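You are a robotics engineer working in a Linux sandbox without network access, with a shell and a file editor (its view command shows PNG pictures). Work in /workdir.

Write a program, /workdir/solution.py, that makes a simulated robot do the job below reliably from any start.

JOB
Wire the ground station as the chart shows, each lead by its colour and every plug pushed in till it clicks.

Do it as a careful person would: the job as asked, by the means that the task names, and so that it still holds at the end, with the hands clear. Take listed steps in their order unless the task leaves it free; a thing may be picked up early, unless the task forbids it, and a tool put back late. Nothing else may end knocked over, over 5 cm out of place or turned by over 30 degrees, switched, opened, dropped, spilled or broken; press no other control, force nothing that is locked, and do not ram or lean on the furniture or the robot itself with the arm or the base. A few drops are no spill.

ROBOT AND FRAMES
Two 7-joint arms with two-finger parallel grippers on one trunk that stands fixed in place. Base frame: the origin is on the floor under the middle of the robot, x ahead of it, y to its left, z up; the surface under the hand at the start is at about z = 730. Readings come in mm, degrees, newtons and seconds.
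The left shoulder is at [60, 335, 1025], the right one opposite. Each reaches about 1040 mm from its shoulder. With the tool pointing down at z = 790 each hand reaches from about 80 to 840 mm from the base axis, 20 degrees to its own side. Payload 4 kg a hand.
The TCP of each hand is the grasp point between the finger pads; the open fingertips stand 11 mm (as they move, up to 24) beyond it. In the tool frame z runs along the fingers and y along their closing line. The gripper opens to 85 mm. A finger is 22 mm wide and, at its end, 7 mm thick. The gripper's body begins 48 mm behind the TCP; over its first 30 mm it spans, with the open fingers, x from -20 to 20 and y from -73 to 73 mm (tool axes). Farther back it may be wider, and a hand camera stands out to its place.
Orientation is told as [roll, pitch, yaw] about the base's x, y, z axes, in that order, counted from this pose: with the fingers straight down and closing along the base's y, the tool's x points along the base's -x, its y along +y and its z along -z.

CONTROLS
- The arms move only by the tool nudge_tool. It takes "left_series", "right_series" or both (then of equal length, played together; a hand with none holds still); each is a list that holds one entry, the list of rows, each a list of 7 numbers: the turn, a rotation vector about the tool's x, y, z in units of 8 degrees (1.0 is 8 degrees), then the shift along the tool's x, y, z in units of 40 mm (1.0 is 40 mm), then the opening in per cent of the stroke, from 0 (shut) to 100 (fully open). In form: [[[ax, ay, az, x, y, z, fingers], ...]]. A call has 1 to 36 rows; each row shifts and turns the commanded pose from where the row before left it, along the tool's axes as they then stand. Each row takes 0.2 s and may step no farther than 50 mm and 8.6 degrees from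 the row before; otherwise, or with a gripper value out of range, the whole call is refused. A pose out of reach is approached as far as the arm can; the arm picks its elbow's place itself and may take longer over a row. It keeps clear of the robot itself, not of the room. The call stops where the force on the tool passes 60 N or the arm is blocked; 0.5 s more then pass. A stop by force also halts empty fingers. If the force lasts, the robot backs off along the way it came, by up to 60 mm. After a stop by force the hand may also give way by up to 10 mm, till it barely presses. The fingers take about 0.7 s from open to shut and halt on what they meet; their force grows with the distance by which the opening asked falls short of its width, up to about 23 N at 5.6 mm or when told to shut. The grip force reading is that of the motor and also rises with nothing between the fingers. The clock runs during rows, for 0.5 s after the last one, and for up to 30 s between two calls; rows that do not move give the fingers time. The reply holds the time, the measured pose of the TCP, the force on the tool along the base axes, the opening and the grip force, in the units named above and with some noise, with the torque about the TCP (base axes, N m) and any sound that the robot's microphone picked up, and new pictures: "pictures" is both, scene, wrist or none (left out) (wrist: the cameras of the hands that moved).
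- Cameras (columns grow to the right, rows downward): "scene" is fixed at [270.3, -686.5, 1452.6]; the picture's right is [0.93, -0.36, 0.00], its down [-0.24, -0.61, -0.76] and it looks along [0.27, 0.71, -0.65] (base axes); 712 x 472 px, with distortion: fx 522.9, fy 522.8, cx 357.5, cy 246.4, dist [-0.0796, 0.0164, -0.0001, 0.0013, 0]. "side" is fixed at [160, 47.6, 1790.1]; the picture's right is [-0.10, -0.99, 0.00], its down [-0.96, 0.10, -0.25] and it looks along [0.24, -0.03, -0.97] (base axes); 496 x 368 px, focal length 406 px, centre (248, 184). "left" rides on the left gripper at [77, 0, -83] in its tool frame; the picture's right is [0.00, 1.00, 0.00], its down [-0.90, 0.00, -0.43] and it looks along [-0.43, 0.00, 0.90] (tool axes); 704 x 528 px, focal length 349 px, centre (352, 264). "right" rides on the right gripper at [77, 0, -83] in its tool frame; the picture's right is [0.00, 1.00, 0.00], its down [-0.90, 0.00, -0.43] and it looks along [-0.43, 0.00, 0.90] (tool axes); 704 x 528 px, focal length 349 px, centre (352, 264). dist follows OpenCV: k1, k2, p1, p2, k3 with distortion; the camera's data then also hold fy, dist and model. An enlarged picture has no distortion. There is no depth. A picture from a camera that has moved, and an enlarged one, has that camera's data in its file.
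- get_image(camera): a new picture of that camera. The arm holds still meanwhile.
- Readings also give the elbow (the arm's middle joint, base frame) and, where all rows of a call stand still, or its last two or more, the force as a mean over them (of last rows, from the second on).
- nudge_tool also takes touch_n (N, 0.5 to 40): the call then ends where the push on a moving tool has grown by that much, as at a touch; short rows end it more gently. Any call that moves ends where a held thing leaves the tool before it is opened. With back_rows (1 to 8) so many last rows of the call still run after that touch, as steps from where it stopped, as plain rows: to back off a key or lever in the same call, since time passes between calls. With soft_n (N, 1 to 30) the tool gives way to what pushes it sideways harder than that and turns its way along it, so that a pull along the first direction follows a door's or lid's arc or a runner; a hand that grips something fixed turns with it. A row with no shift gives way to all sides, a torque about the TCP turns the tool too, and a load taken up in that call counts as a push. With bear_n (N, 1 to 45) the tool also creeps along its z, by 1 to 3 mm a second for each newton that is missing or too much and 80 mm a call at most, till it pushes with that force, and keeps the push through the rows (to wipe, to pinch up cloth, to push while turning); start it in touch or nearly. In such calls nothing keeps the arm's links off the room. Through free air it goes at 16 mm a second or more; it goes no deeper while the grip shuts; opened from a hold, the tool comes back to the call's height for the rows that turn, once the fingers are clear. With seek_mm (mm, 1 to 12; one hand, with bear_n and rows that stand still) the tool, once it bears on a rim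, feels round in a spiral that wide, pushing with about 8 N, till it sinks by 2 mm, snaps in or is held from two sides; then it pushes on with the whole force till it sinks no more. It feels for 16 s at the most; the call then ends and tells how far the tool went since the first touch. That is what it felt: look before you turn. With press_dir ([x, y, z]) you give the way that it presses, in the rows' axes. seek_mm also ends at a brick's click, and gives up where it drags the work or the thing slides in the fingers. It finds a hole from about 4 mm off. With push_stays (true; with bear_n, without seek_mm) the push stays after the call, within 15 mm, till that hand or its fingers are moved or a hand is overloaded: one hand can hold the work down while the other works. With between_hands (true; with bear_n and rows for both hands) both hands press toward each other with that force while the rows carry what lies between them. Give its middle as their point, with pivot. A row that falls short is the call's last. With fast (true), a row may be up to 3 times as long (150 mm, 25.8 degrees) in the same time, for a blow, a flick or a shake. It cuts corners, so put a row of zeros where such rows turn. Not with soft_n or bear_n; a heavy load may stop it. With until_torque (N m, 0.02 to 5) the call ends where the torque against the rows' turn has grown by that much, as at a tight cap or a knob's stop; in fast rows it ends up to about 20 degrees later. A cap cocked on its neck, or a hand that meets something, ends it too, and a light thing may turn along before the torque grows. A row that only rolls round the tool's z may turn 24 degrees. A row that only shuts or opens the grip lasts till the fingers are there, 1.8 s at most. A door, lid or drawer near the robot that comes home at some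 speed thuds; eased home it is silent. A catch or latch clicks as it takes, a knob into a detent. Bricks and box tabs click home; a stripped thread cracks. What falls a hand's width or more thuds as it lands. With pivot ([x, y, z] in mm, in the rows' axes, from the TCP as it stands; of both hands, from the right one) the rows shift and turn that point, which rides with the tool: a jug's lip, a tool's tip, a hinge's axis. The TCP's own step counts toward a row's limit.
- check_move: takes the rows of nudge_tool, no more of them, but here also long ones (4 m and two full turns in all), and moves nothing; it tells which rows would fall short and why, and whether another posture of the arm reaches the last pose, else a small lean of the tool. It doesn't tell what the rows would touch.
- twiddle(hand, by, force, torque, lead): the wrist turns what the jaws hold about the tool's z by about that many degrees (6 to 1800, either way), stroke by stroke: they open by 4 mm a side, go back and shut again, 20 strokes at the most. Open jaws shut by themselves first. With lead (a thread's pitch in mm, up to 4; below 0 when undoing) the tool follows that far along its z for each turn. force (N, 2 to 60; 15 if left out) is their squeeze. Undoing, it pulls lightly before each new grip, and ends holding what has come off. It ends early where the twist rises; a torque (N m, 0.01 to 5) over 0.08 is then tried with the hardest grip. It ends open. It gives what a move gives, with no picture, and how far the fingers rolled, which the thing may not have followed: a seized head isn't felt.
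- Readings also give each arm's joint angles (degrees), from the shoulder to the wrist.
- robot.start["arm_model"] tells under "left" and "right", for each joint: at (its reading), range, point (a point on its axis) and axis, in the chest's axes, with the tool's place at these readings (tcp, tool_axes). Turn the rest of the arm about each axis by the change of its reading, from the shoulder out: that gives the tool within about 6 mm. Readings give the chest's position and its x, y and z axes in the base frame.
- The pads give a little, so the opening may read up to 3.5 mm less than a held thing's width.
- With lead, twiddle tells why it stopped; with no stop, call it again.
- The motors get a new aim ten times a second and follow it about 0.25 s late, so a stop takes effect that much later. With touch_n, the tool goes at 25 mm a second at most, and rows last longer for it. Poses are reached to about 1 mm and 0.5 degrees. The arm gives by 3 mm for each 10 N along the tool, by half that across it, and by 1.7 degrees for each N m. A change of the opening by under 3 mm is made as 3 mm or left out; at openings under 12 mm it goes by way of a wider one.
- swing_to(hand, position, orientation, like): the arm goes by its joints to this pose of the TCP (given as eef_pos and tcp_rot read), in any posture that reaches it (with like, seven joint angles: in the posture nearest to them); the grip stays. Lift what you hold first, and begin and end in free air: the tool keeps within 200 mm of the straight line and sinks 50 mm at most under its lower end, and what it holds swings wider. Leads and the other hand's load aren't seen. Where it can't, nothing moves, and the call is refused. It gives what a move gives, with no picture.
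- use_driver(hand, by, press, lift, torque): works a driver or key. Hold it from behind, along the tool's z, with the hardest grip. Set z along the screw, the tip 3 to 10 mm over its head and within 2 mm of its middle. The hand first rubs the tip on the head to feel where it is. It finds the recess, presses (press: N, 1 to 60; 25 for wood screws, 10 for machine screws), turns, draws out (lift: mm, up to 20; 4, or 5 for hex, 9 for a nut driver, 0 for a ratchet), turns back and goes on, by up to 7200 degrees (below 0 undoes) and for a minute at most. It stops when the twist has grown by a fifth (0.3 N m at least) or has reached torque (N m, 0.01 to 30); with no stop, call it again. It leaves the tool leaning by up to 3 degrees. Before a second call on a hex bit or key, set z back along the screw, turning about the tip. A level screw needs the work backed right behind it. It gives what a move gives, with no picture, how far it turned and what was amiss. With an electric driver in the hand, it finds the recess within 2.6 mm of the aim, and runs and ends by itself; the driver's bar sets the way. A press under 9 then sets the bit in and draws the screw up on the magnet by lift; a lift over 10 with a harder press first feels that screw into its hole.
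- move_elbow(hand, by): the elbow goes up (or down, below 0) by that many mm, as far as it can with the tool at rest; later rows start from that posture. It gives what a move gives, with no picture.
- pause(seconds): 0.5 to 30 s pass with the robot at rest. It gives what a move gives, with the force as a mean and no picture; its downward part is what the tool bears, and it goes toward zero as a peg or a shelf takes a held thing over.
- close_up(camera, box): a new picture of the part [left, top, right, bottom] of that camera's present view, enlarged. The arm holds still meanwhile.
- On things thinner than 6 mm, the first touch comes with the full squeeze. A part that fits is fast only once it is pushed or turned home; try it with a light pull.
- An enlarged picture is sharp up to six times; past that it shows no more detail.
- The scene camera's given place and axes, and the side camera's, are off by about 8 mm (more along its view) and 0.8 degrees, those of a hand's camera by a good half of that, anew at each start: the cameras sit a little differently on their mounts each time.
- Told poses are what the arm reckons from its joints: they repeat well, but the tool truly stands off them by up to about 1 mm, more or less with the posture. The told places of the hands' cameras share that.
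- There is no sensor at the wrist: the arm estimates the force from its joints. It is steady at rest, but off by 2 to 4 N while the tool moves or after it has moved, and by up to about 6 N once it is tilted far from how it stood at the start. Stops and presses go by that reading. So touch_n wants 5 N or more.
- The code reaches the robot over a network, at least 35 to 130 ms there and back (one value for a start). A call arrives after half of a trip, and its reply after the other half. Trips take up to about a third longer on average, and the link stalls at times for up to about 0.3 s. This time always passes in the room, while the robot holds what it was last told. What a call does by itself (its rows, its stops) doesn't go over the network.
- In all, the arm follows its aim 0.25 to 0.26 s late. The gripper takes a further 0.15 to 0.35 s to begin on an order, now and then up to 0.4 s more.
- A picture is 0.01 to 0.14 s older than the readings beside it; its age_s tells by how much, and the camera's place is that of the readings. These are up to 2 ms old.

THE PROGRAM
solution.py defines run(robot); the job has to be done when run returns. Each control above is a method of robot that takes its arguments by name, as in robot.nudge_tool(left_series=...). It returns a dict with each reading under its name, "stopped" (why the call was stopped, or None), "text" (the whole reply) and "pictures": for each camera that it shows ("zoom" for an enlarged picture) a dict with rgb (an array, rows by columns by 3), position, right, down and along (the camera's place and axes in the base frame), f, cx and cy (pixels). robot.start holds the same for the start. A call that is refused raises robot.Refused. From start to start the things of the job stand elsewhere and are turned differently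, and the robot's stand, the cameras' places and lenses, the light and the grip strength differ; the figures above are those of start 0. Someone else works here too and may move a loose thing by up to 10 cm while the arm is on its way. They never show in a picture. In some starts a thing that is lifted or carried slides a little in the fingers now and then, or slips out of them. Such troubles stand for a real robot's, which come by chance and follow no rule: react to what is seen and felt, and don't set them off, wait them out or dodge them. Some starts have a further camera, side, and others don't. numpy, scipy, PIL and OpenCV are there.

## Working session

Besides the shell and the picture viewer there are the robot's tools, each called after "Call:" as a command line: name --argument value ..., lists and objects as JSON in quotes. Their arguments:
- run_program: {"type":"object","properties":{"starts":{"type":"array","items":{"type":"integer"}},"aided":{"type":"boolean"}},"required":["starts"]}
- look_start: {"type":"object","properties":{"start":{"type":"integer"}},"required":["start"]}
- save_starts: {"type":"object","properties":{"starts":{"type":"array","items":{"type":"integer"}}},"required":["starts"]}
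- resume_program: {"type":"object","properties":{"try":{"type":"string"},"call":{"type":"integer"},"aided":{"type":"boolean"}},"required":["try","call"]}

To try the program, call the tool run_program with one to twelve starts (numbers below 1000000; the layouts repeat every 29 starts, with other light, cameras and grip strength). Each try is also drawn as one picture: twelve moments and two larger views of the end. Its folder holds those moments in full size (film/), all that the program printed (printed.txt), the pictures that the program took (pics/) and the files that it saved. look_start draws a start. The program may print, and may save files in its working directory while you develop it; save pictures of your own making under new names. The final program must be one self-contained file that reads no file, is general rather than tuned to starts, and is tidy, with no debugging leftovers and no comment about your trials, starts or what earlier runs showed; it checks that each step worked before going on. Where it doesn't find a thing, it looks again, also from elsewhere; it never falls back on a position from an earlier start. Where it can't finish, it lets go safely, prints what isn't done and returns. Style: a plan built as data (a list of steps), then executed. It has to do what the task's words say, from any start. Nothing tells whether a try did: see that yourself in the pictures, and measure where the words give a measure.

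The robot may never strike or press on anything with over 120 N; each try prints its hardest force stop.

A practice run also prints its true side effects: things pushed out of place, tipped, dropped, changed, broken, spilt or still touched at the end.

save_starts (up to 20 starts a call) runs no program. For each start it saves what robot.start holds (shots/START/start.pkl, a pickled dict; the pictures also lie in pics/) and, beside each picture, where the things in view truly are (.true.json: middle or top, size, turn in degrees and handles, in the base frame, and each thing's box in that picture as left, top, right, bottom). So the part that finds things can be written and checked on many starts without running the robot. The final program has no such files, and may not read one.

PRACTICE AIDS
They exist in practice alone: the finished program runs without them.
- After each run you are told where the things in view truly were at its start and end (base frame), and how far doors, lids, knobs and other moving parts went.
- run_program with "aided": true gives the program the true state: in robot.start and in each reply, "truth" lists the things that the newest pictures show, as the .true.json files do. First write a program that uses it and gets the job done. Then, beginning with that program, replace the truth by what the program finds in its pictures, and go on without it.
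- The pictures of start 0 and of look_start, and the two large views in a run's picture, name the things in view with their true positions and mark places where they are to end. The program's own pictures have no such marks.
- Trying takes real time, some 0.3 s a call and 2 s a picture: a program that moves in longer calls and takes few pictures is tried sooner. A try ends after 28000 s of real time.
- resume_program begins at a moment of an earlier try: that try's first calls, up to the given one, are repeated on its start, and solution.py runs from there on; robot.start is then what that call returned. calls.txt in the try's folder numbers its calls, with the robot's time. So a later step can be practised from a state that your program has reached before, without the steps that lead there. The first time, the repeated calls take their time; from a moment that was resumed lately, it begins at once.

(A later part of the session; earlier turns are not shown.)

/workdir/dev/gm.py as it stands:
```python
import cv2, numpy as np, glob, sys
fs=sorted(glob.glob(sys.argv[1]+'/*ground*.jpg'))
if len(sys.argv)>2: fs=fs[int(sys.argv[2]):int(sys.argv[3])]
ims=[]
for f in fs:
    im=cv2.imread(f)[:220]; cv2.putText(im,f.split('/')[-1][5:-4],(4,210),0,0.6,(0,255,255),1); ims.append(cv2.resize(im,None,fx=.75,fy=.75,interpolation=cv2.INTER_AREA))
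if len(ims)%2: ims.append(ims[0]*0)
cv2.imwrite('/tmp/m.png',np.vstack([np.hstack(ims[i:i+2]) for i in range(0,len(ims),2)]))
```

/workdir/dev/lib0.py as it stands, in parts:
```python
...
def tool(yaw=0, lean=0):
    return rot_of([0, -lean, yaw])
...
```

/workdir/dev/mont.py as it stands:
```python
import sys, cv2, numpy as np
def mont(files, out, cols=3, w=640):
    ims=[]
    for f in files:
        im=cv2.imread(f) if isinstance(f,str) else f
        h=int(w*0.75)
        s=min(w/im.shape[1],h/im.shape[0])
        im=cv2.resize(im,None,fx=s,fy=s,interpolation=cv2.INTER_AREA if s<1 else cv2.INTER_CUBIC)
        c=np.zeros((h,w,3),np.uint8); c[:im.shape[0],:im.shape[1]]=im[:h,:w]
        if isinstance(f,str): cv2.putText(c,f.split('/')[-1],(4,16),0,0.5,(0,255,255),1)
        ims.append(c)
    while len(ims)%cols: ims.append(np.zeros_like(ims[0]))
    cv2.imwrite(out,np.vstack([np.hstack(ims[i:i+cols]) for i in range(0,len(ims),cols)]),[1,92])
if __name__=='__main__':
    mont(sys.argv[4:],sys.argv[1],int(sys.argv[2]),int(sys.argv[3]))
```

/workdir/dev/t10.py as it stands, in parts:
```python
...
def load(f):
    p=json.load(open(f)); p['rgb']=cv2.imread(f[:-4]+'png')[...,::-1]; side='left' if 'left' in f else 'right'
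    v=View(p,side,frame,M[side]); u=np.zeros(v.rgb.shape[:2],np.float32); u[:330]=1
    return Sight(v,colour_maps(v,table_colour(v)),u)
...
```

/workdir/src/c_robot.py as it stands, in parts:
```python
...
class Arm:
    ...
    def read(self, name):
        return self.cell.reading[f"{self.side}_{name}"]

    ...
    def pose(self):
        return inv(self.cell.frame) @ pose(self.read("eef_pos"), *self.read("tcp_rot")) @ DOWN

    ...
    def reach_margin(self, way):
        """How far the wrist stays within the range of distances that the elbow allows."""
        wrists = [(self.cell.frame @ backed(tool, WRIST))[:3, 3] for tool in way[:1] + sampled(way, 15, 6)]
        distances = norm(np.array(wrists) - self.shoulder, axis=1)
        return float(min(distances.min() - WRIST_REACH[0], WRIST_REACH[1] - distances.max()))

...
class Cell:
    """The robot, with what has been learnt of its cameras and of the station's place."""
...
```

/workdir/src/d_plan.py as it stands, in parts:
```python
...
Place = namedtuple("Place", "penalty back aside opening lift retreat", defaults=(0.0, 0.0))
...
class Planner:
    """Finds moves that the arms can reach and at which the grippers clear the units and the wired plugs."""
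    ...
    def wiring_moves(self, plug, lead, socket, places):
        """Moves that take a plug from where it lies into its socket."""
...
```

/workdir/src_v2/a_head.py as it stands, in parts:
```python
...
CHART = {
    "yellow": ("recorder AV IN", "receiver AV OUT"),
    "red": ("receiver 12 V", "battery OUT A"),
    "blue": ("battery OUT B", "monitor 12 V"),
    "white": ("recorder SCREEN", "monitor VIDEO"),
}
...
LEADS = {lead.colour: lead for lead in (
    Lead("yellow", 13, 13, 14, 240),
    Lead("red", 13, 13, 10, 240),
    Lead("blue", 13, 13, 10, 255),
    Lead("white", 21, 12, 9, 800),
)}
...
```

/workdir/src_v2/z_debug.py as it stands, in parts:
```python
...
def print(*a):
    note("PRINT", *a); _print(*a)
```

```bash
cd /workdir; grep -v "  text\|force on the tool changed\|seat \|STEP\|calib" runs/012_start14/log.txt | awk -F'[][ ]+' '$2>=150' | grep -v "check " | cut -c1-190 | grep -A70 -m1 "inspect white"; python3 dev/mont.py /tmp/m.png 3 600 $(ls runs/012_start14/d*white.jpg | head -9)
```

```text
[199   330] inspect white [-166.9 -574.1    7.2] [  0.7   0.1 -21.1] score 1.00 share 0.62 err [-0.6 -1.6 -2.5] -0 tilt 90
[199   330] places [(0.0, 18.0, 0.0, 34.0, 0.0, 0.0), (1.8, 15.0, 0.0, 34.0, 0.0, 0.0)]
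[200   330] move right lean 0.00 yaw -21.09 cost 7.77 open 34 [ -80. -650.    6.]
[203   352] hover white [-167.8 -573.3   11.4] [ -9.8   3.9 -20.7] score 0.00 share 0.82 err [-1.5 -0.8  1.7] 0 tilt 90
[205   356] down [ 0.6 -0.3 -0. ] 23.70 39.90
[208   361] PRINT wire_next_plug: the fingers do not hold the white plug
[214   367] ends [('w', 'SCREEN', 6, {}), ('w', ' VIDEO', 4, {})] -> recorder SCREEN
[216   371] inspect white [-185.2   29.6    7.2] [-0.5  0.3 27.8] score 1.00 share 0.60 err [-0.5 -0.2 -2.5] -0 tilt 90
[216   371] places [(0.0, 18.0, 0.0, 34.0, 0.0, 0.0), (1.8, 15.0, 0.0, 34.0, 0.0, 0.0)]
[218   376] move right lean -25.00 yaw 27.79 cost 6.53 open 34 None
[221   384] hover white [-186.   29.   10.] [ 9.6  2.2 27.9] score 0.00 share 0.59 err [-1.2 -0.9  0.3] -0 tilt 90
[223   389] down [-0.7 -0.4  0.1] 24.00 40.20
[226   394] PRINT wire_next_plug: the fingers do not hold the white plug
[232   400] ends [('w', 'SCREEN', 6, {}), ('w', ' VIDEO', 4, {})] -> monitor VIDEO
[234   406] inspect white [-166.7 -572.     7.4] [  0.3   0.2 -20.8] score 1.00 share 0.62 err [-0.4 -1.4 -3.3] 0 tilt 90
[234   406] places [(0.0, 18.0, 0.0, 34.0, 0.0, 0.0), (1.8, 15.0, 0.0, 34.0, 0.0, 0.0)]
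[235   406] move right lean 0.00 yaw -20.79 cost 7.83 open 34 [ -80. -650.    6.]
[238   426] hover white [-166.7 -571.7   11.4] [ -6.1   4.2 -21.1] score 0.00 share 0.66 err [-0.4 -1.2  0.7] -0 tilt 90
[240   430] down [ 0.3 -1.  -0. ] 24.00 39.60
[243   436] PRINT wire_next_plug: the fingers do not hold the white plug
[249   441] ends [('w', 'SCREEN', 6, {}), ('w', ' VIDEO', 4, {})] -> recorder SCREEN
[251   445] inspect white [-184.7   29.8    7.3] [-0.4  0.2 28.4] score 1.00 share 0.59 err [-0.9 -0.1 -3.4] 0 tilt 90
[251   445] places [(0.0, 18.0, 0.0, 34.0, 0.0, 0.0), (1.8, 15.0, 0.0, 34.0, 0.0, 0.0)]
[253   450] move right lean -25.00 yaw 28.40 cost 6.53 open 34 None
[256   457] hover white [-186.    29.2   11. ] [ 6.   2.7 28.5] score 0.00 share 0.55 err [-2.2 -0.7  0.3] 1 tilt 90
[258   461] down [ 0.5 -0.3  1.3] 24.00 40.20
[261   466] PRINT wire_next_plug: the fingers do not hold the white plug
[267   474] ends [('w', 'SCREEN', 6, {}), ('w', ' VIDEO', 4, {})] -> monitor VIDEO
[269   479] inspect white [-167.4 -573.2    7.4] [  0.3   0.2 -21.5] score 1.00 share 0.60 err [-1.1 -0.6 -3.3] -0 tilt 90
[269   479] places [(0.0, 18.0, 0.0, 34.0, 0.0, 0.0), (1.8, 15.0, 0.0, 34.0, 0.0, 0.0)]
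[270   479] move right lean 0.00 yaw -21.46 cost 7.82 open 34 [ -80. -650.    6.]
[273   500] hover white [-167.4 -572.9   12. ] [ -5.6   4.1 -21.6] score 0.00 share 0.66 err [-1.1 -0.3  1.3] -1 tilt 90
[275   504] down [-0.1 -0.2  0.5] 24.00 39.70
[278   509] PRINT wire_next_plug: the fingers do not hold the white plug
[284   514] ends [('w', 'SCREEN', 6, {}), ('w', ' VIDEO', 4, {})] -> recorder SCREEN
[286   518] inspect white [-185.1   30.2    7.4] [-0.2  0.2 28.2] score 1.00 share 0.62 err [-0.3 -0.7 -3.3] 0 tilt 90
[286   518] places [(0.0, 18.0, 0.0, 34.0, 0.0, 0.0), (1.8, 15.0, 0.0, 34.0, 0.0, 0.0)]
[288   523] move right lean -25.00 yaw 28.23 cost 6.53 open 34 None
[291   530] hover white [-186.    29.4   10.2] [ 7.   2.7 28.8] score 0.00 share 0.52 err [-1.2 -1.5 -0.4] 1 tilt 90
[293   534] down [ 0.1 -0.2  0.1] 24.00 40.00
[296   539] PRINT wire_next_plug: the fingers do not hold the white plug
[302   545] ends [('w', 'SCREEN', 6, {}), ('w', ' VIDEO', 4, {})] -> monitor VIDEO
[304   551] inspect white [-167.2 -572.9    7.6] [  0.    0.4 -19.6] score 1.00 share 0.78 err [ 0.1 -0.4 -3. ] 1 tilt 90
[304   551] places [(0.0, 18.0, 0.0, 34.0, 0.0, 0.0), (1.8, 15.0, 0.0, 34.0, 0.0, 0.0)]
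[305   551] move right lean 0.00 yaw -19.65 cost 7.82 open 34 [ -80. -650.    6.]
[308   571] hover white [-168.  -573.3   11.3] [ -4.4   4.5 -21.1] score 0.00 share 0.63 err [-0.7 -0.8  0.7] -0 tilt 90
[310   575] down [ 0.6 -0.3  0.5] 23.70 40.00
[313   580] PRINT wire_next_plug: the fingers do not hold the white plug
[319   586] ends [('w', 'SCREEN', 6, {}), ('w', ' VIDEO', 4, {})] -> recorder SCREEN
[321   590] inspect white [-185.1   30.4    7.4] [-0.3  0.2 28.4] score 1.00 share 0.60 err [-0.3 -0.5 -3.3] 0 tilt 90
[321   590] places [(0.0, 18.0, 0.0, 34.0, 0.0, 0.0), (1.8, 15.0, 0.0, 34.0, 0.0, 0.0)]
[323   596] move right lean -25.00 yaw 28.36 cost 6.53 open 34 None
[326   603] hover white [-186.    30.    10.7] [ 5.7  2.3 28.7] score 0.00 share 0.55 err [-1.2 -0.9  0. ] 1 tilt 90
[328   607] down [0.4 0.4 0.4] 23.70 39.60
[331   611] PRINT wire_next_plug: the fingers do not hold the white plug
[337   618] ends [('w', 'SCREEN', 6, {}), ('w', ' VIDEO', 4, {})] -> monitor VIDEO
[339   623] inspect white [-168.2 -574.     7.6] [  0.1   0.3 -19.9] score 1.00 share 0.81 err [-0.9 -1.5 -3.1] 1 tilt 90
[339   623] places [(0.0, 18.0, 0.0, 34.0, 0.0, 0.0), (1.8, 15.0, 0.0, 34.0, 0.0, 0.0)]
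[340   623] move right lean 0.00 yaw -19.86 cost 7.82 open 34 [ -80. -650.    6.]
[343   644] hover white [-168.3 -574.    11. ] [ -4.4   4.8 -21.2] score 0.00 share 0.63 err [-1.  -1.4  0.3] -0 tilt 90
[345   648] down [ 0.5 -0.   0.6] 23.70 39.80
[348   653] PRINT wire_next_plug: the fingers do not hold the white plug
[354   659] ends [('w', 'SCREEN', 6, {}), ('w', ' VIDEO', 4, {})] -> recorder SCREEN
[356   664] inspect white [-185.6   31.1    7.7] [-0.1  0.5 27.6] score 1.00 share 0.84 err [-0.8 -0.8 -3. ] -1 tilt 90
[356   664] places [(0.0, 18.0, 0.0, 34.0, 0.0, 0.0), (1.8, 15.0, 0.0, 34.0, 0.0, 0.0)]
[358   669] move right lean -25.00 yaw 27.65 cost 6.54 open 34 None
[361   676] hover white [-186.2   31.2   10.3] [ 5.   0.7 28.7] score 0.00 share 0.51 err [-1.4 -0.7 -0.4] -0 tilt 90
[363   681] down [-0.4  0.9  0.4] 12.00 40.00
[366   686] PRINT wire_next_plug: the fingers do not hold the white plug
[372   694] ends [('w', 'SCREEN', 6, {}), ('w', ' VIDEO', 4, {})] -> monitor VIDEO
[374   700] inspect white [-169.4 -577.2    7.2] [  0.6   0.1 -22.2] score 1.00 share 0.62 err [-0.1 -1.7 -2.5] -0 tilt 90
```

View /tmp/m.png

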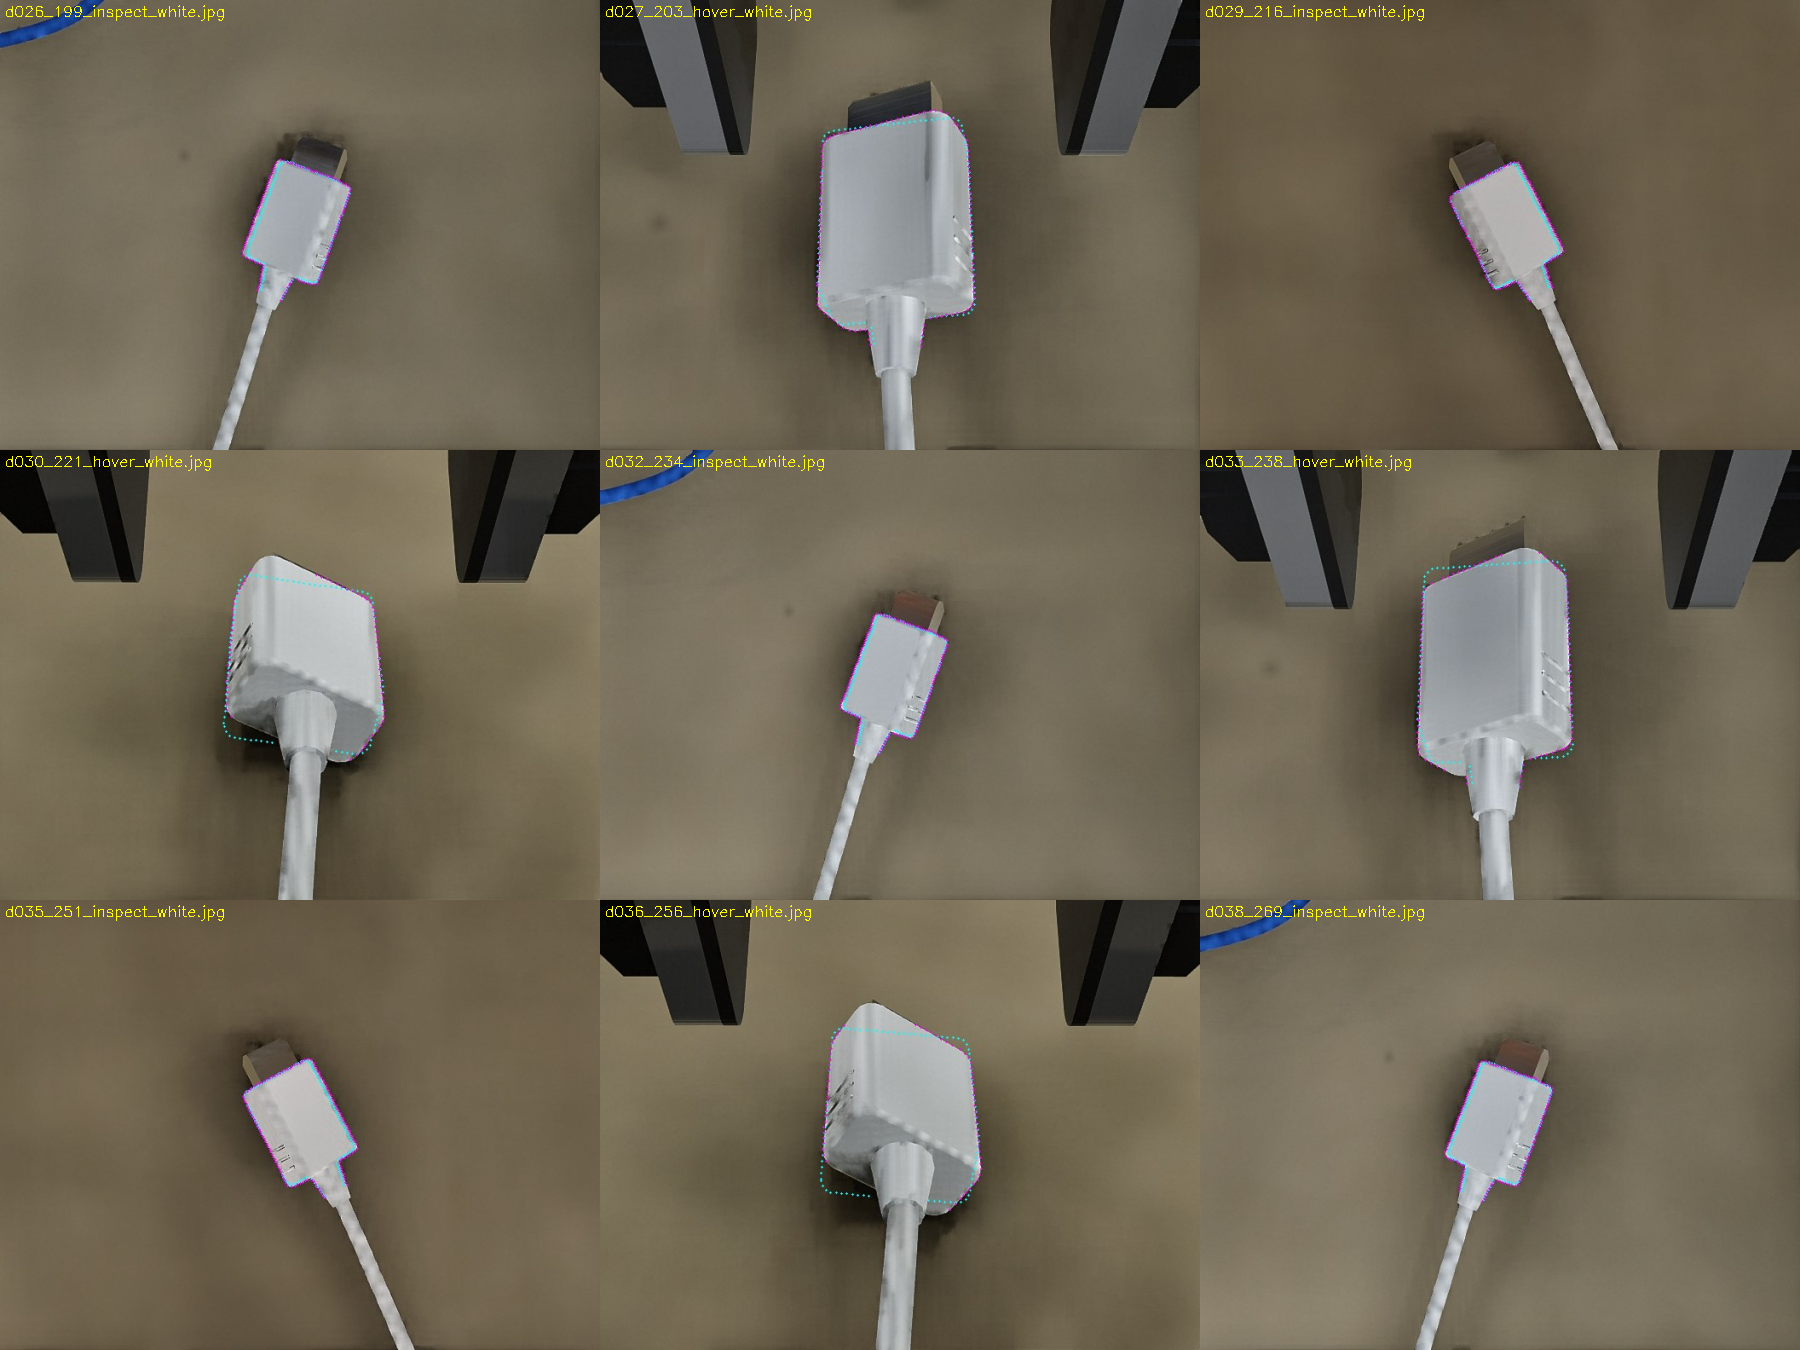

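```bash
cd /workdir && grep "inspect white\|hover white\| down \|move \|pinched\|WIRED\|PRINT\|held white\|press " runs/012_start6/log.txt | awk -F'[][ ]+' '$2>=400' | cut -c1-150; echo; grep "inspect white\|hover white\| down \|move \|pinched\|WIRED\|PRINT\|held white\|press " runs/012_start14/log.txt | awk -F'[][ ]+' '$2>=374' | cut -c1-150;  python3 dev/gm.py runs/012_start14 360 700; cp /tmp/m.png /tmp/m2.png; python3 dev/gm.py runs/012_start6 400 700
```

```text
[403   660] inspect white [-164.4 -571.4    7.6] [ -0.    0.3 -27.6] score 1.00 share 0.76 err [-1.2  1.3 -3.4] 1 tilt 90
[404   660] move right lean -30.00 yaw -27.58 cost 6.35 open 34 None
[407   666] hover white [-164.6 -572.    11.9] [ -3.8   4.1 -28.3] score 0.00 share 0.50 err [-1.4  0.6  1. ] 1 tilt 90
[409   670] down [ 0.2 -0.2  0.3] 12.50 44.40
[412   675] PRINT check_socket: the fingers do not hold the white plug
[420   686] inspect white [-171.2   43.8    7.2] [-0.6  0.3 23.9] score 1.00 share 0.62 err [-0.7  2.1 -2.8] -0 tilt 90
[421   686] move left lean -16.00 yaw 23.89 cost 1.31 open 34 None
[424   693] hover white [-171.8   43.8   10.4] [11.8  4.  23.6] score 0.00 share 0.75 err [-1.3  2.   0.5] -0 tilt 90
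[426   697] down [-0.3 -0.1 -0.3] 24.00 44.80
[429   702] PRINT check_socket: the fingers do not hold the white plug
[437   713] inspect white [-171.3 -584.8    7.2] [  0.7   0.2 -35.9] score 1.00 share 0.64 err [-1.1  0.9 -1.8] -1 tilt 90
[438   713] move right lean -30.00 yaw -35.89 cost 6.35 open 34 None
[441   720] hover white [-170.7 -584.5    9.8] [-15.4   0.6 -35.1] score 0.00 share 0.86 err [-0.5  1.2  0.8] -0 tilt 90
[443   724] down [0.8 0.5 0.5] 22.00 44.60
[445   734] held white [ -37.2 -610.7   25.2] [ 0.2 -0.6  0.3] score 0.00 share 0.47 err [-1.2  1.4  2.2] 2 tilt 91
[450   740] press 20 [ 7.  -0.  -0.1] [-21.6  -1.8   4.5]
[453   744] held white [ -36.7 -608.3   26.1] [-0.7  0.  -0.1] score 0.00 share 0.38 err [-1.6  3.8  1.1] 3 tilt 92
[458   751] press 20 [ 8.  -0.5  0.5] [-22.4  -2.7   4.9]
[461   754] held white [ -35.8 -610.8   26.3] [-0.7 -1.   0.2] score 0.00 share 0.47 err [-1.8  3.3  1.4] 4 tilt 93
[466   761] press 20 [ 8.1  0.1 -0.4] [-25.   -2.8   6.1]
[469   764] held white [ -37.5 -609.9   24.9] [-0.7 -2.9  0.1] score 0.00 share 0.40 err [-1.4  3.2  0.9] 4 tilt 94
[474   771] press 20 [ 7.9  0.  -0.5] [-22.5  -2.    7. ]
[477   774] held white [ -37.6 -610.3   26.7] [-1.2 -1.9  0.2] score 0.00 share 0.47 err [-1.6  2.8  0.7] 3 tilt 91
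[482   781] press 20 [ 8.5 -0.  -0.6] [-23.6  -3.3   6.1]
[487   791] PRINT check_socket: the white plug did not enter monitor VIDEO
[495   801] inspect white [-174.5   44.2    7.2] [ 0.   0.6 29.3] score 0.96 share 0.87 err [0.1 1.4 1.3] 0 tilt 90
[496   801] move left lean -16.00 yaw 29.32 cost 1.31 open 34 None
[499   807] hover white [-174.7   44.3    6.1] [ 0.1 -3.4 29.3] score 0.00 share 1.00 err [-0.1  1.4  0.1] 0 tilt 90
[501   811] down [0.5 0.9 0.1] 20.80 44.20
[503   821] held white [-36.8  -1.   33.2] [-0.2  0.3  0.2] score 0.00 share 0.75 err [ 0.6  1.2 -0.8] 0 tilt 86
[508   828] press 20 [-0.3 -0.2 -0.9] [-15.9  -0.4   4.6]
[509   829] WIRED recorder SCREEN True
[533   857] inspect white [ -55.5 -611.4    7.7] [-0.1  0.5 -4.2] score 0.98 share 1.00 err [-1.4  0.8  1.8] -0 tilt 90
[534   857] move right lean -30.00 yaw -4.16 cost 6.35 open 34 None
[537   864] hover white [ -55.5 -611.6    7. ] [ 0.5 -0.4 -4.1] score 0.00 share 0.99 err [-1.4  0.6  1. ] -0 tilt 90
[539   868] down [-0.8 -0.1  0.4] 20.80 44.50
[541   873] held white [ -37.2 -609.4   26.3] [ 0.1 -0.3  0. ] score 0.00 share 0.46 err [-2.2  2.7  1.4] 1 tilt 90
[546   879] press 20 [ 0.2 -1.  -0.4] [-17.4   0.2   2.4]
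[547   881] WIRED monitor VIDEO True
[562   896] move left lean -25.00 yaw 0.00 cost -1.25 open 26 None
[580   926] PRINT All leads are wired.

[374   700] inspect white [-169.4 -577.2    7.2] [  0.6   0.1 -22.2] score 1.00 share 0.62 err [-0.1 -1.7 -2.5] -0 tilt 90
[375   700] move right lean 0.00 yaw -22.22 cost 7.77 open 34 [ -80. -650.    6.]
[378   720] hover white [-170.5 -576.2   12.4] [ -8.4   3.7 -21.9] score 0.00 share 0.77 err [-1.2 -0.7  2.7] 0 tilt 90
[380   724] down [-0.  -0.1  0.1] 24.00 40.00
[383   729] PRINT wire_next_plug: the fingers do not hold the white plug
[391   740] inspect white [-192.2   41.6    7.8] [-0.1  0.3 34.2] score 0.99 share 0.88 err [-0.4 -0.3 -2.9] -1 tilt 90
[393   745] move right lean -25.00 yaw 34.25 cost 6.66 open 34 None
[396   753] hover white [-192.1   41.7    9.7] [ 4.4  2.2 34.9] score 0.00 share 0.48 err [-0.3 -0.3 -1. ] -0 tilt 90
[398   758] down [-0.5  0.2 -0.6] 23.20 39.60
[401   762] PRINT wire_next_plug: the fingers do not hold the white plug
[409   775] inspect white [-168.6 -574.5    7.6] [  0.1   0.3 -20.8] score 1.00 share 0.80 err [-0.3 -1.  -3.1] 1 tilt 90
[410   775] move right lean 0.00 yaw -20.77 cost 7.82 open 34 [ -80. -650.    6.]
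[413   796] hover white [-169.  -574.7   11. ] [ -4.2   4.4 -22.2] score 0.00 share 0.64 err [-0.7 -1.2  0.4] -0 tilt 90
[415   800] down [ 0.  -0.4 -0.1] 23.20 39.40
[418   805] PRINT check_socket: the fingers do not hold the white plug
[426   814] inspect white [-193.5   43.     7.6] [ 0.1  0.4 36.6] score 1.00 share 0.95 err [-0.7 -0.9 -4.1] -0 tilt 90
[428   819] move right lean -25.00 yaw 36.60 cost 6.67 open 34 None
[431   828] hover white [-193.1   43.6    8.3] [ 3.1  0.7 37.2] score 0.00 share 0.49 err [-0.3 -0.4 -3.4] 0 tilt 90
[433   832] down [-0.4 -0.5  0.3] 22.70 39.40
[437   848] PRINT check_socket: the fingers do not hold the white plug
[445   860] inspect white [-171.9 -580.9    7.3] [ -0.1   0.5 -24.5] score 0.98 share 0.87 err [-0.6 -0.3  1.6] -0 tilt 90
[446   860] move right lean 0.00 yaw -24.45 cost 7.75 open 34 [ -80. -650.    6.]
[449   882] hover white [-172.4 -580.5    7.2] [  0.4   0.5 -24.4] score 0.00 share 1.00 err [-1.1  0.1  1.5] -0 tilt 90
[451   886] down [-0.2  0.6 -0. ] 21.10 40.20
[462   910] inspect white [-89.4  -6.    6.9] [ 0.1  0.5 16.9] score 0.97 share 0.86 err [-0.6 -0.8  1.2] -0 tilt 90
[463   910] move left lean -25.00 yaw 16.87 cost 0.43 open 34 None
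[466   916] hover white [-89.3  -6.2   6.7] [-0.1 -1.8 16.9] score 0.00 share 1.00 err [-0.5 -0.9  1. ] -0 tilt 90
[468   920] down [ 0.7  0.1 -0.1] 21.10 39.80
[470   926] held white [-35.8   0.2  27.8] [0.5 1.  0.2] score 0.00 share 0.83 err [-0.  -0.4  0.2] 0 tilt 88
[475   933] press 20 [-0.9  0.  -0.9] [-15.2   1.2   1.9]
[476   934] WIRED recorder SCREEN True
[500   962] inspect white [ -79.7 -648.7    7.3] [0.  0.6 1.8] score 1.00 share 0.94 err [-0.3 -1.3  1.6] -0 tilt 90
[501   962] move right lean 0.00 yaw 1.78 cost 2.07 open 34 [ -80. -650.    6.]
[504   980] hover white [ -80.1 -648.8    7.3] [-0.2  0.2  1.7] score 0.00 share 1.00 err [-0.8 -1.3  1.7] -0 tilt 90
[506   984] down [-0.4 -0.   0.6] 20.80 39.60
[517  1006] inspect white [ -78.8 -649.2    7.1] [-0.   0.5  4.2] score 0.98 share 0.94 err [-0.5 -0.8  1.4] 0 tilt 90
[518  1006] move right lean 0.00 yaw 4.24 cost 2.07 open 34 [ -80. -650.    6.]
[521  1022] hover white [ -79.3 -649.3    7.1] [-0.3  0.3  4.2] score 0.00 share 1.00 err [-1.  -0.9  1.4] 0 tilt 90
[523  1026] down [0.6 0.3 0.2] 20.80 39.60
[534  1048] inspect white [ -79.6 -649.8    7.3] [-0.1  0.6  4.2] score 0.98 share 0.93 err [-0.2 -1.4  1.6] 0 tilt 90
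[535  1048] move right lean 0.00 yaw 4.22 cost 2.02 open 34 [ -80. -650.    6.]
[538  1064] hover white [ -80.2 -649.7    7.3] [0.2 0.8 4.3] score 0.00 share 1.00 err [-0.8 -1.3  1.6] 0 tilt 90
[540  1068] down [-0.4  0.2 -0.3] 21.10 39.90
[551  1089] inspect white [ -78.3 -649.2    7.3] [-0.1  0.4  4.2] score 0.98 share 0.95 err [-0.9 -0.8  1.6] 0 tilt 90
[552  1089] move right lean 0.00 yaw 4.17 cost 2.10 open 34 [ -80. -650.    6.]
[555  1105] hover white [ -78.8 -649.4    7.2] [-0.3  0.2  4.1] score 0.00 share 1.00 err [-1.4 -1.   1.5] 0 tilt 90
[557  1109] down [ 0.1 -0.3  0.4] 20.80 39.70
[568  1131] inspect white [ -77.9 -649.4    7.3] [0.1 0.5 4.5] score 0.98 share 0.98 err [-0.5 -1.   1.6] -0 tilt 90
[569  1131] move right lean 0.00 yaw 4.47 cost 2.11 open 34 [ -80. -650.    6.]
[572  1148] hover white [ -78.6 -649.1    6.7] [0.4 0.5 4.4] score 0.00 share 1.00 err [-1.2 -0.7  1. ] -1 tilt 90
[574  1152] down [ 0.4  0.3 -0.1] 21.10 39.50
[585  1173] inspect white [ -79.1 -648.6    7.1] [-0.1  0.6  4.6] score 0.99 share 0.94 err [-0.8 -1.2  1.5] -0 tilt 90
[586  1173] move right lean 0.00 yaw 4.62 cost 2.08 open 34 [ -80. -650.    6.]
[589  1190] hover white [ -79.6 -648.7    7.2] [-0.6  0.7  4.6] score 0.00 share 1.00 err [-1.3 -1.4  1.5] -0 tilt 90
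[591  1194] down [-0.1 -0.4 -0.1] 20.80 39.60
[609  1223] PRINT Not done, no plug is home at: monitor VIDEOTraceback (most recent call last):
  File "/workdir/dev/gm.py", line 8, in <module>
    cv2.imwrite('/tmp/m.png',np.vstack([np.hstack(ims[i:i+2]) for i in range(0,len(ims),2)]))
                             ~~~~~~~~~^^^^^^^^^^^^^^^^^^^^^^^^^^^^^^^^^^^^^^^^^^^^^^^^^^^^^^
    return _nx.concatenate(arrs, 0, dtype=dtype, casting=casting)
           ~~~~~~~~~~~~~~~^^^^^^^^^^^^^^^^^^^^^^^^^^^^^^^^^^^^^^^
ValueError: need at least one array to concatenate
Traceback (most recent call last):
  File "/workdir/dev/gm.py", line 8, in <module>
    cv2.imwrite('/tmp/m.png',np.vstack([np.hstack(ims[i:i+2]) for i in range(0,len(ims),2)]))
                             ~~~~~~~~~^^^^^^^^^^^^^^^^^^^^^^^^^^^^^^^^^^^^^^^^^^^^^^^^^^^^^^
ValueError: need at least one array to concatenate
```

View /tmp/m2.png

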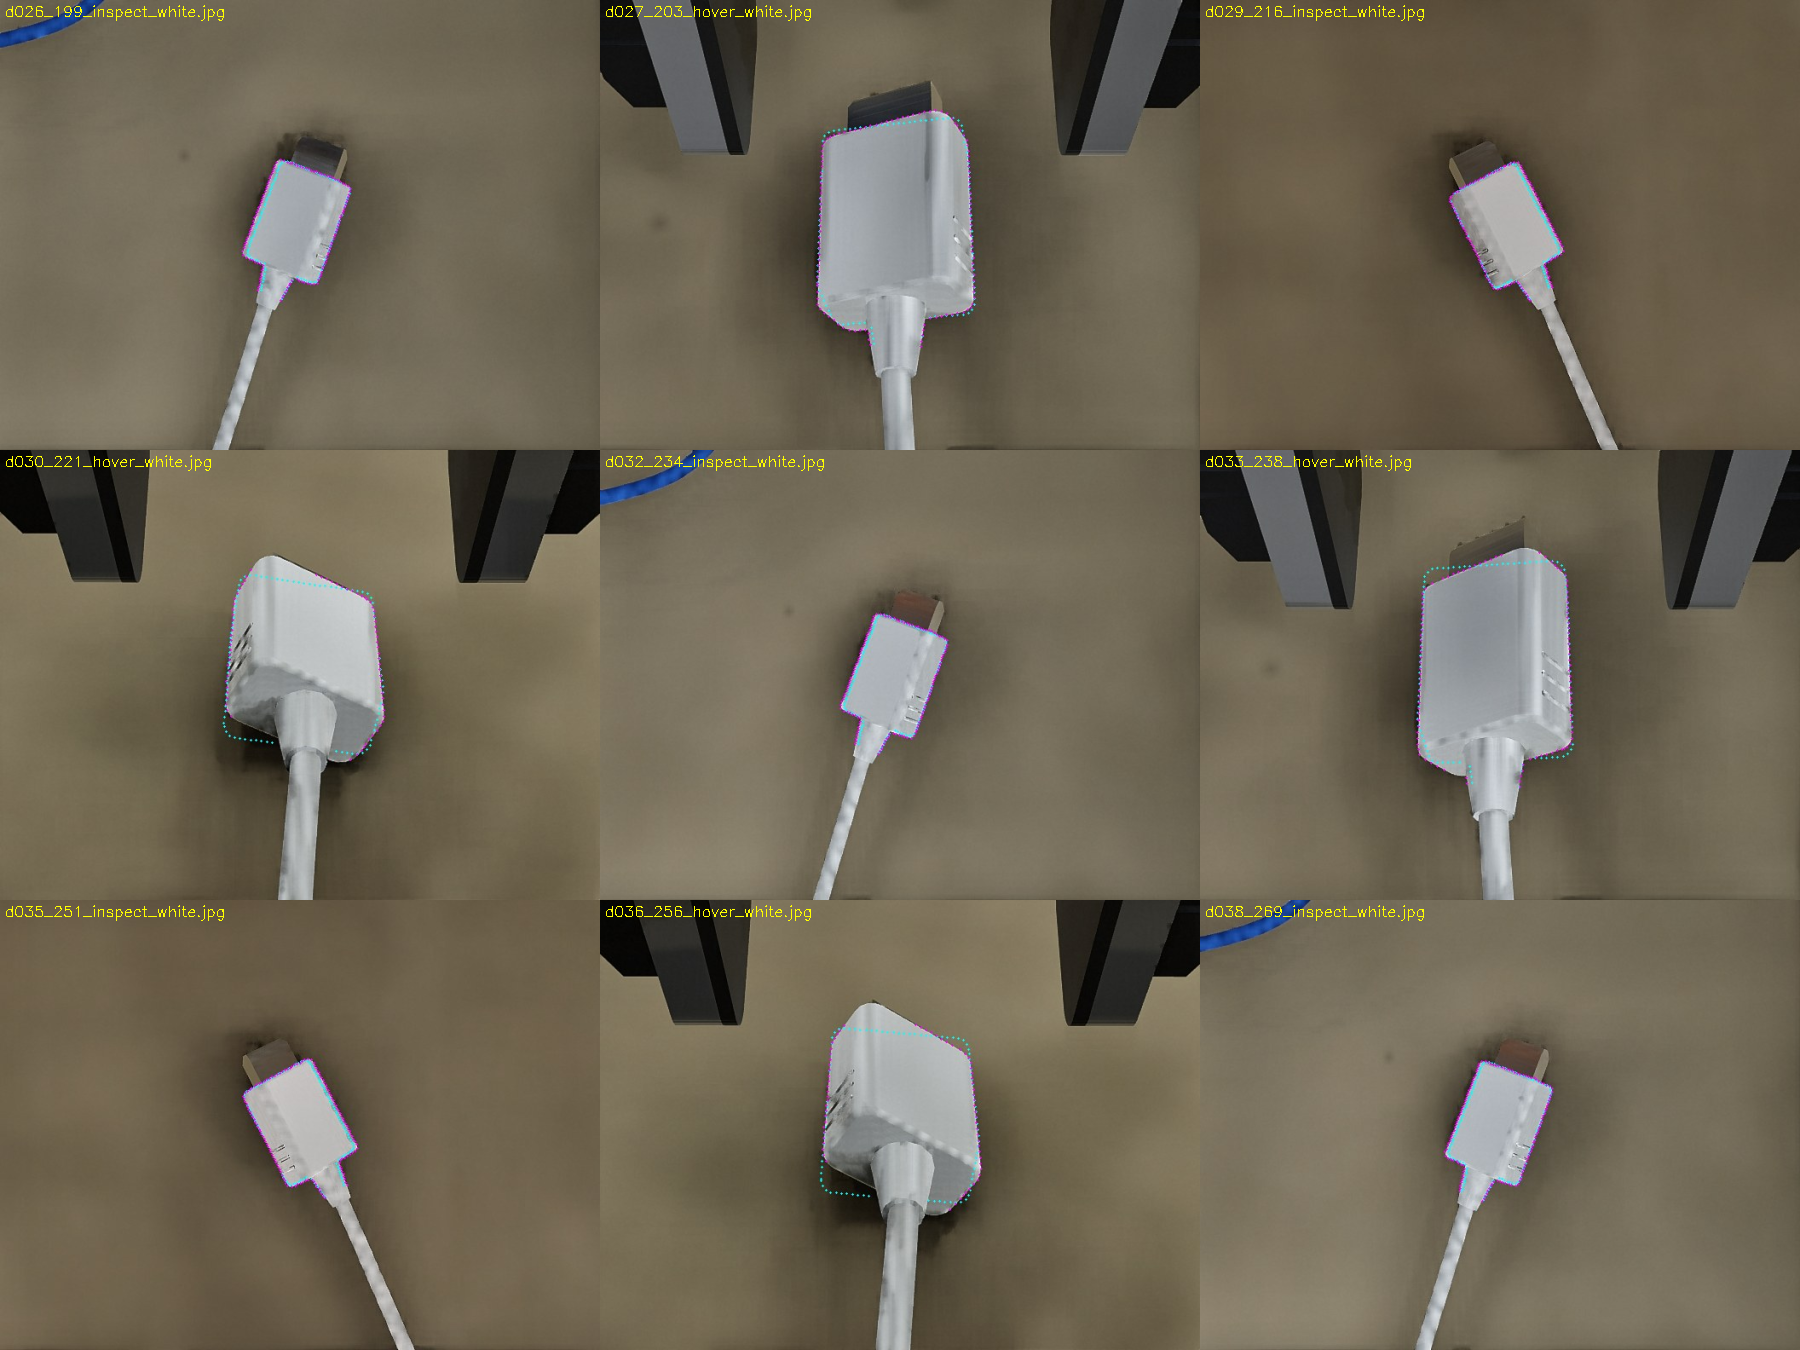

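```bash
cd /workdir && cat dev/gm.py; awk -F'[][ ]+' '$2>=490 && $2<=520' runs/012_start14/log.txt | cut -c1-260 | grep -v "  text"; echo; grep -n "frame\|ends\|move \|check \|WIRED\|inspect" runs/012_start3/log.txt | awk -F'[][ ]+' '$2>=200 && $2<=290' | cut -c1-240
```

```text
import cv2, numpy as np, glob, sys
fs=sorted(glob.glob(sys.argv[1]+'/*ground*.jpg'))
if len(sys.argv)>2: fs=fs[int(sys.argv[2]):int(sys.argv[3])]
ims=[]
for f in fs:
    im=cv2.imread(f)[:220]; cv2.putText(im,f.split('/')[-1][5:-4],(4,210),0,0.6,(0,255,255),1); ims.append(cv2.resize(im,None,fx=.75,fy=.75,interpolation=cv2.INTER_AREA))
if len(ims)%2: ims.append(ims[0]*0)
cv2.imwrite('/tmp/m.png',np.vstack([np.hstack(ims[i:i+2]) for i in range(0,len(ims),2)]))
[490   951] seat battery OUT B 13.49 [ 4.   4.1  4.1  4.1  4.   4.1  4.1  4.1  4.1  4.1  5.9  6.5  7.1  7.8 10.9 12.8 13.2 13.6 13.9 13.7 13.7 13.7 13.2 13.2]
[490   951] gap battery OUT B -1.25 [511.0, -155.0, 770.0]
[490   951] STEP check_socket monitor 12 V
[492   952] seat monitor 12 V 13.76 [ 4.   4.   4.   4.   4.   4.1  4.1  4.1  4.1  4.1  5.9  6.6  7.2  7.9 11.7 13.  13.3 13.8 14.3 14.  13.9 14.3 13.6 13.5]
[492   952] gap monitor 12 V -1.00 [511.0, -290.0, 770.0]
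[492   952] STEP check_socket monitor VIDEO
[498   957] ends [('w', ' VIDEO', -3, {})] -> monitor VIDEO
[500   962] inspect white [ -79.7 -648.7    7.3] [0.  0.6 1.8] score 1.00 share 0.94 err [-0.3 -1.3  1.6] -0 tilt 90
[500   962] places [(0.0, 18.0, 0.0, 34.0, 0.0, 0.0), (1.8, 15.0, 0.0, 34.0, 0.0, 0.0)]
[501   962] check right every row is in reach
[501   962] move right lean 0.00 yaw 1.78 cost 2.07 open 34 [ -80. -650.    6.]
[504   980] hover white [ -80.1 -648.8    7.3] [-0.2  0.2  1.7] score 0.00 share 1.00 err [-0.8 -1.3  1.7] -0 tilt 90
[506   984] down [-0.4 -0.   0.6] 20.80 39.60
[515  1000] ends [('w', ' VIDEO', -3, {})] -> monitor VIDEO
[517  1006] inspect white [ -78.8 -649.2    7.1] [-0.   0.5  4.2] score 0.98 share 0.94 err [-0.5 -0.8  1.4] 0 tilt 90
[517  1006] places [(0.0, 18.0, 0.0, 34.0, 0.0, 0.0), (1.8, 15.0, 0.0, 34.0, 0.0, 0.0)]
[518  1006] check right every row is in reach
[518  1006] move right lean 0.00 yaw 4.24 cost 2.07 open 34 [ -80. -650.    6.]

129:[210   356] ends [('b', ' OUT B', 19, {'w': 198}), ('b', 'r 12 V', 20, {'w': 118}), ('w', ' VIDEO', 17, {'b': 324})] -> battery OUT B
130:[212   363] inspect blue [-165.8 -431.2    6.2] [-0.1  0.5 10.1] score 0.98 share 1.00 err [-0.3 -1.6 -0.5] 0 tilt 88
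132:[214   368] check left every row is in reach
133:[214   368] move left lean -25.00 yaw 10.10 cost 4.27 open 26 None
142:[226   399] WIRED battery OUT B True
146:[236   414] ends [('b', 'r 12 V', 12, {'w': 106}), ('w', ' VIDEO', 17, {'b': 313})] -> monitor 12 V
147:[238   421] inspect blue [-137.  -546.8    6.2] [  0.    0.4 -55.8] score 0.96 share 1.00 err [-0.5 -1.2  0.4] 0 tilt 90
149:[240   425] check left every row is in reach
150:[240   425] move left lean -30.00 yaw -55.81 cost 14.74 open 26 None
159:[254   454] WIRED monitor 12 V True
163:[264   471] ends [('w', ' VIDEO', -3, {'b': 368})] -> monitor VIDEO
164:[266   476] inspect white [ -93.5 -578.6    7.4] [ 0.1  0.4 19.7] score 0.99 share 0.99 err [-0.5 -1.1  1.6] -0 tilt 90
166:[267   476] check right every row is in reach
167:[267   476] move right lean 0.00 yaw 20.50 cost 6.62 open 22 [  7.8 -44.3   0. ]
172:[283   530] ends [('w', ' VIDEO', -3, {'b': 366})] -> monitor VIDEO
173:[285   536] inspect white [ -79.1 -625.3    7.3] [0.1 0.4 7.8] score 1.00 share 0.99 err [-1.  -1.7  1.5] -0 tilt 90
175:[287   567] check right every row is in reach
176:[287   567] move right lean 0.00 yaw 6.00 cost 6.10 open 22 [-7.8 44.3  0. ]
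```

```bash
cd /workdir && cat > dev/t13.py <<'EOF'
import sys,pickle,time,types
def note(*a): pass
def note_fit(*a): pass
exec(''.join(open(f'src/{n}.py').read() for n in ('a_head','b_vision','c_robot','d_plan')))
np.set_printoptions(precision=1,suppress=True,linewidth=170)
def mkcell(x,y,start=0):
    st=pickle.load(open(f'shots/{start}/start.pkl','rb'))
    c=Cell(types.SimpleNamespace(start=st)); c.frame=pose((x,y,730)); return c
if __name__=='__main__':
    c=mkcell(525,250,14); print(c.arms[1].shoulder)
    wired={s:col for col in CHART for s in CHART[col] if s!='monitor VIDEO'}
    P=Planner(c,wired); lead=LEADS['white']
    for plug in (pose((-80,-650,6)),pose((-79.7,-648.7,7.3),yaw=1.8)):
        for places in ([Place(0,18,0,34)],[Place(0,21,0,34)]):
            for m in P.wiring_moves(plug,lead,'monitor VIDEO',places):
                print(plug[:3,3],places[0].back,m.arm.side,np.degrees(np.arcsin(m.hold.tool[2,0])).round(),round(m.cost,1),[round(m.arm.reach_margin([w])) for w in m.way])
EOF
python3 dev/t13.py; grep frame runs/012_start14/log.txt runs/012_start3/log.txt; sed -n '499,503p' runs/012_start14/calls.txt;  python3 - <<'EOF'
import pickle
print([ [round(v) for v in pickle.load(open(f'/workdir/shots/{k}/start.pkl','rb'))['chest position']] for k in range(29)])
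EOF
```

```text
[  59.9 -333.  1024.7]
runs/012_start14/log.txt:[ 18    14] frame [524.3 249.5 730.3] 0.05
runs/012_start3/log.txt:[ 18    23] frame [474.2 248.7 730.2] 0.03
499 962.4 s nudge_tool
500 962.5 s close_up
501 976.6 s check_move
502 978.0 s nudge_tool
503 980.0 s nudge_tool
[[0, 0, 1025], [0, 0, 1025], [0, 0, 1025], [0, 0, 1025], [0, 0, 1025], [0, 0, 1025], [0, 0, 1025], [0, 0, 1025], [0, 0, 1025], [0, 0, 1025], [0, 0, 1025], [0, 0, 1025], [0, 0, 1025], [0, 0, 1025], [0, 0, 1025], [0, 0, 1025], [0, 0, 1025], [0, 0, 1025], [0, 0, 1025], [0, 0, 1025], [0, 0, 1025], [0, 0, 1025], [0, 0, 1025], [0, 0, 1025], [0, 0, 1025], [0, 0, 1025], [0, 0, 1025], [0, 0, 1025], [0, 0, 1025]]
```

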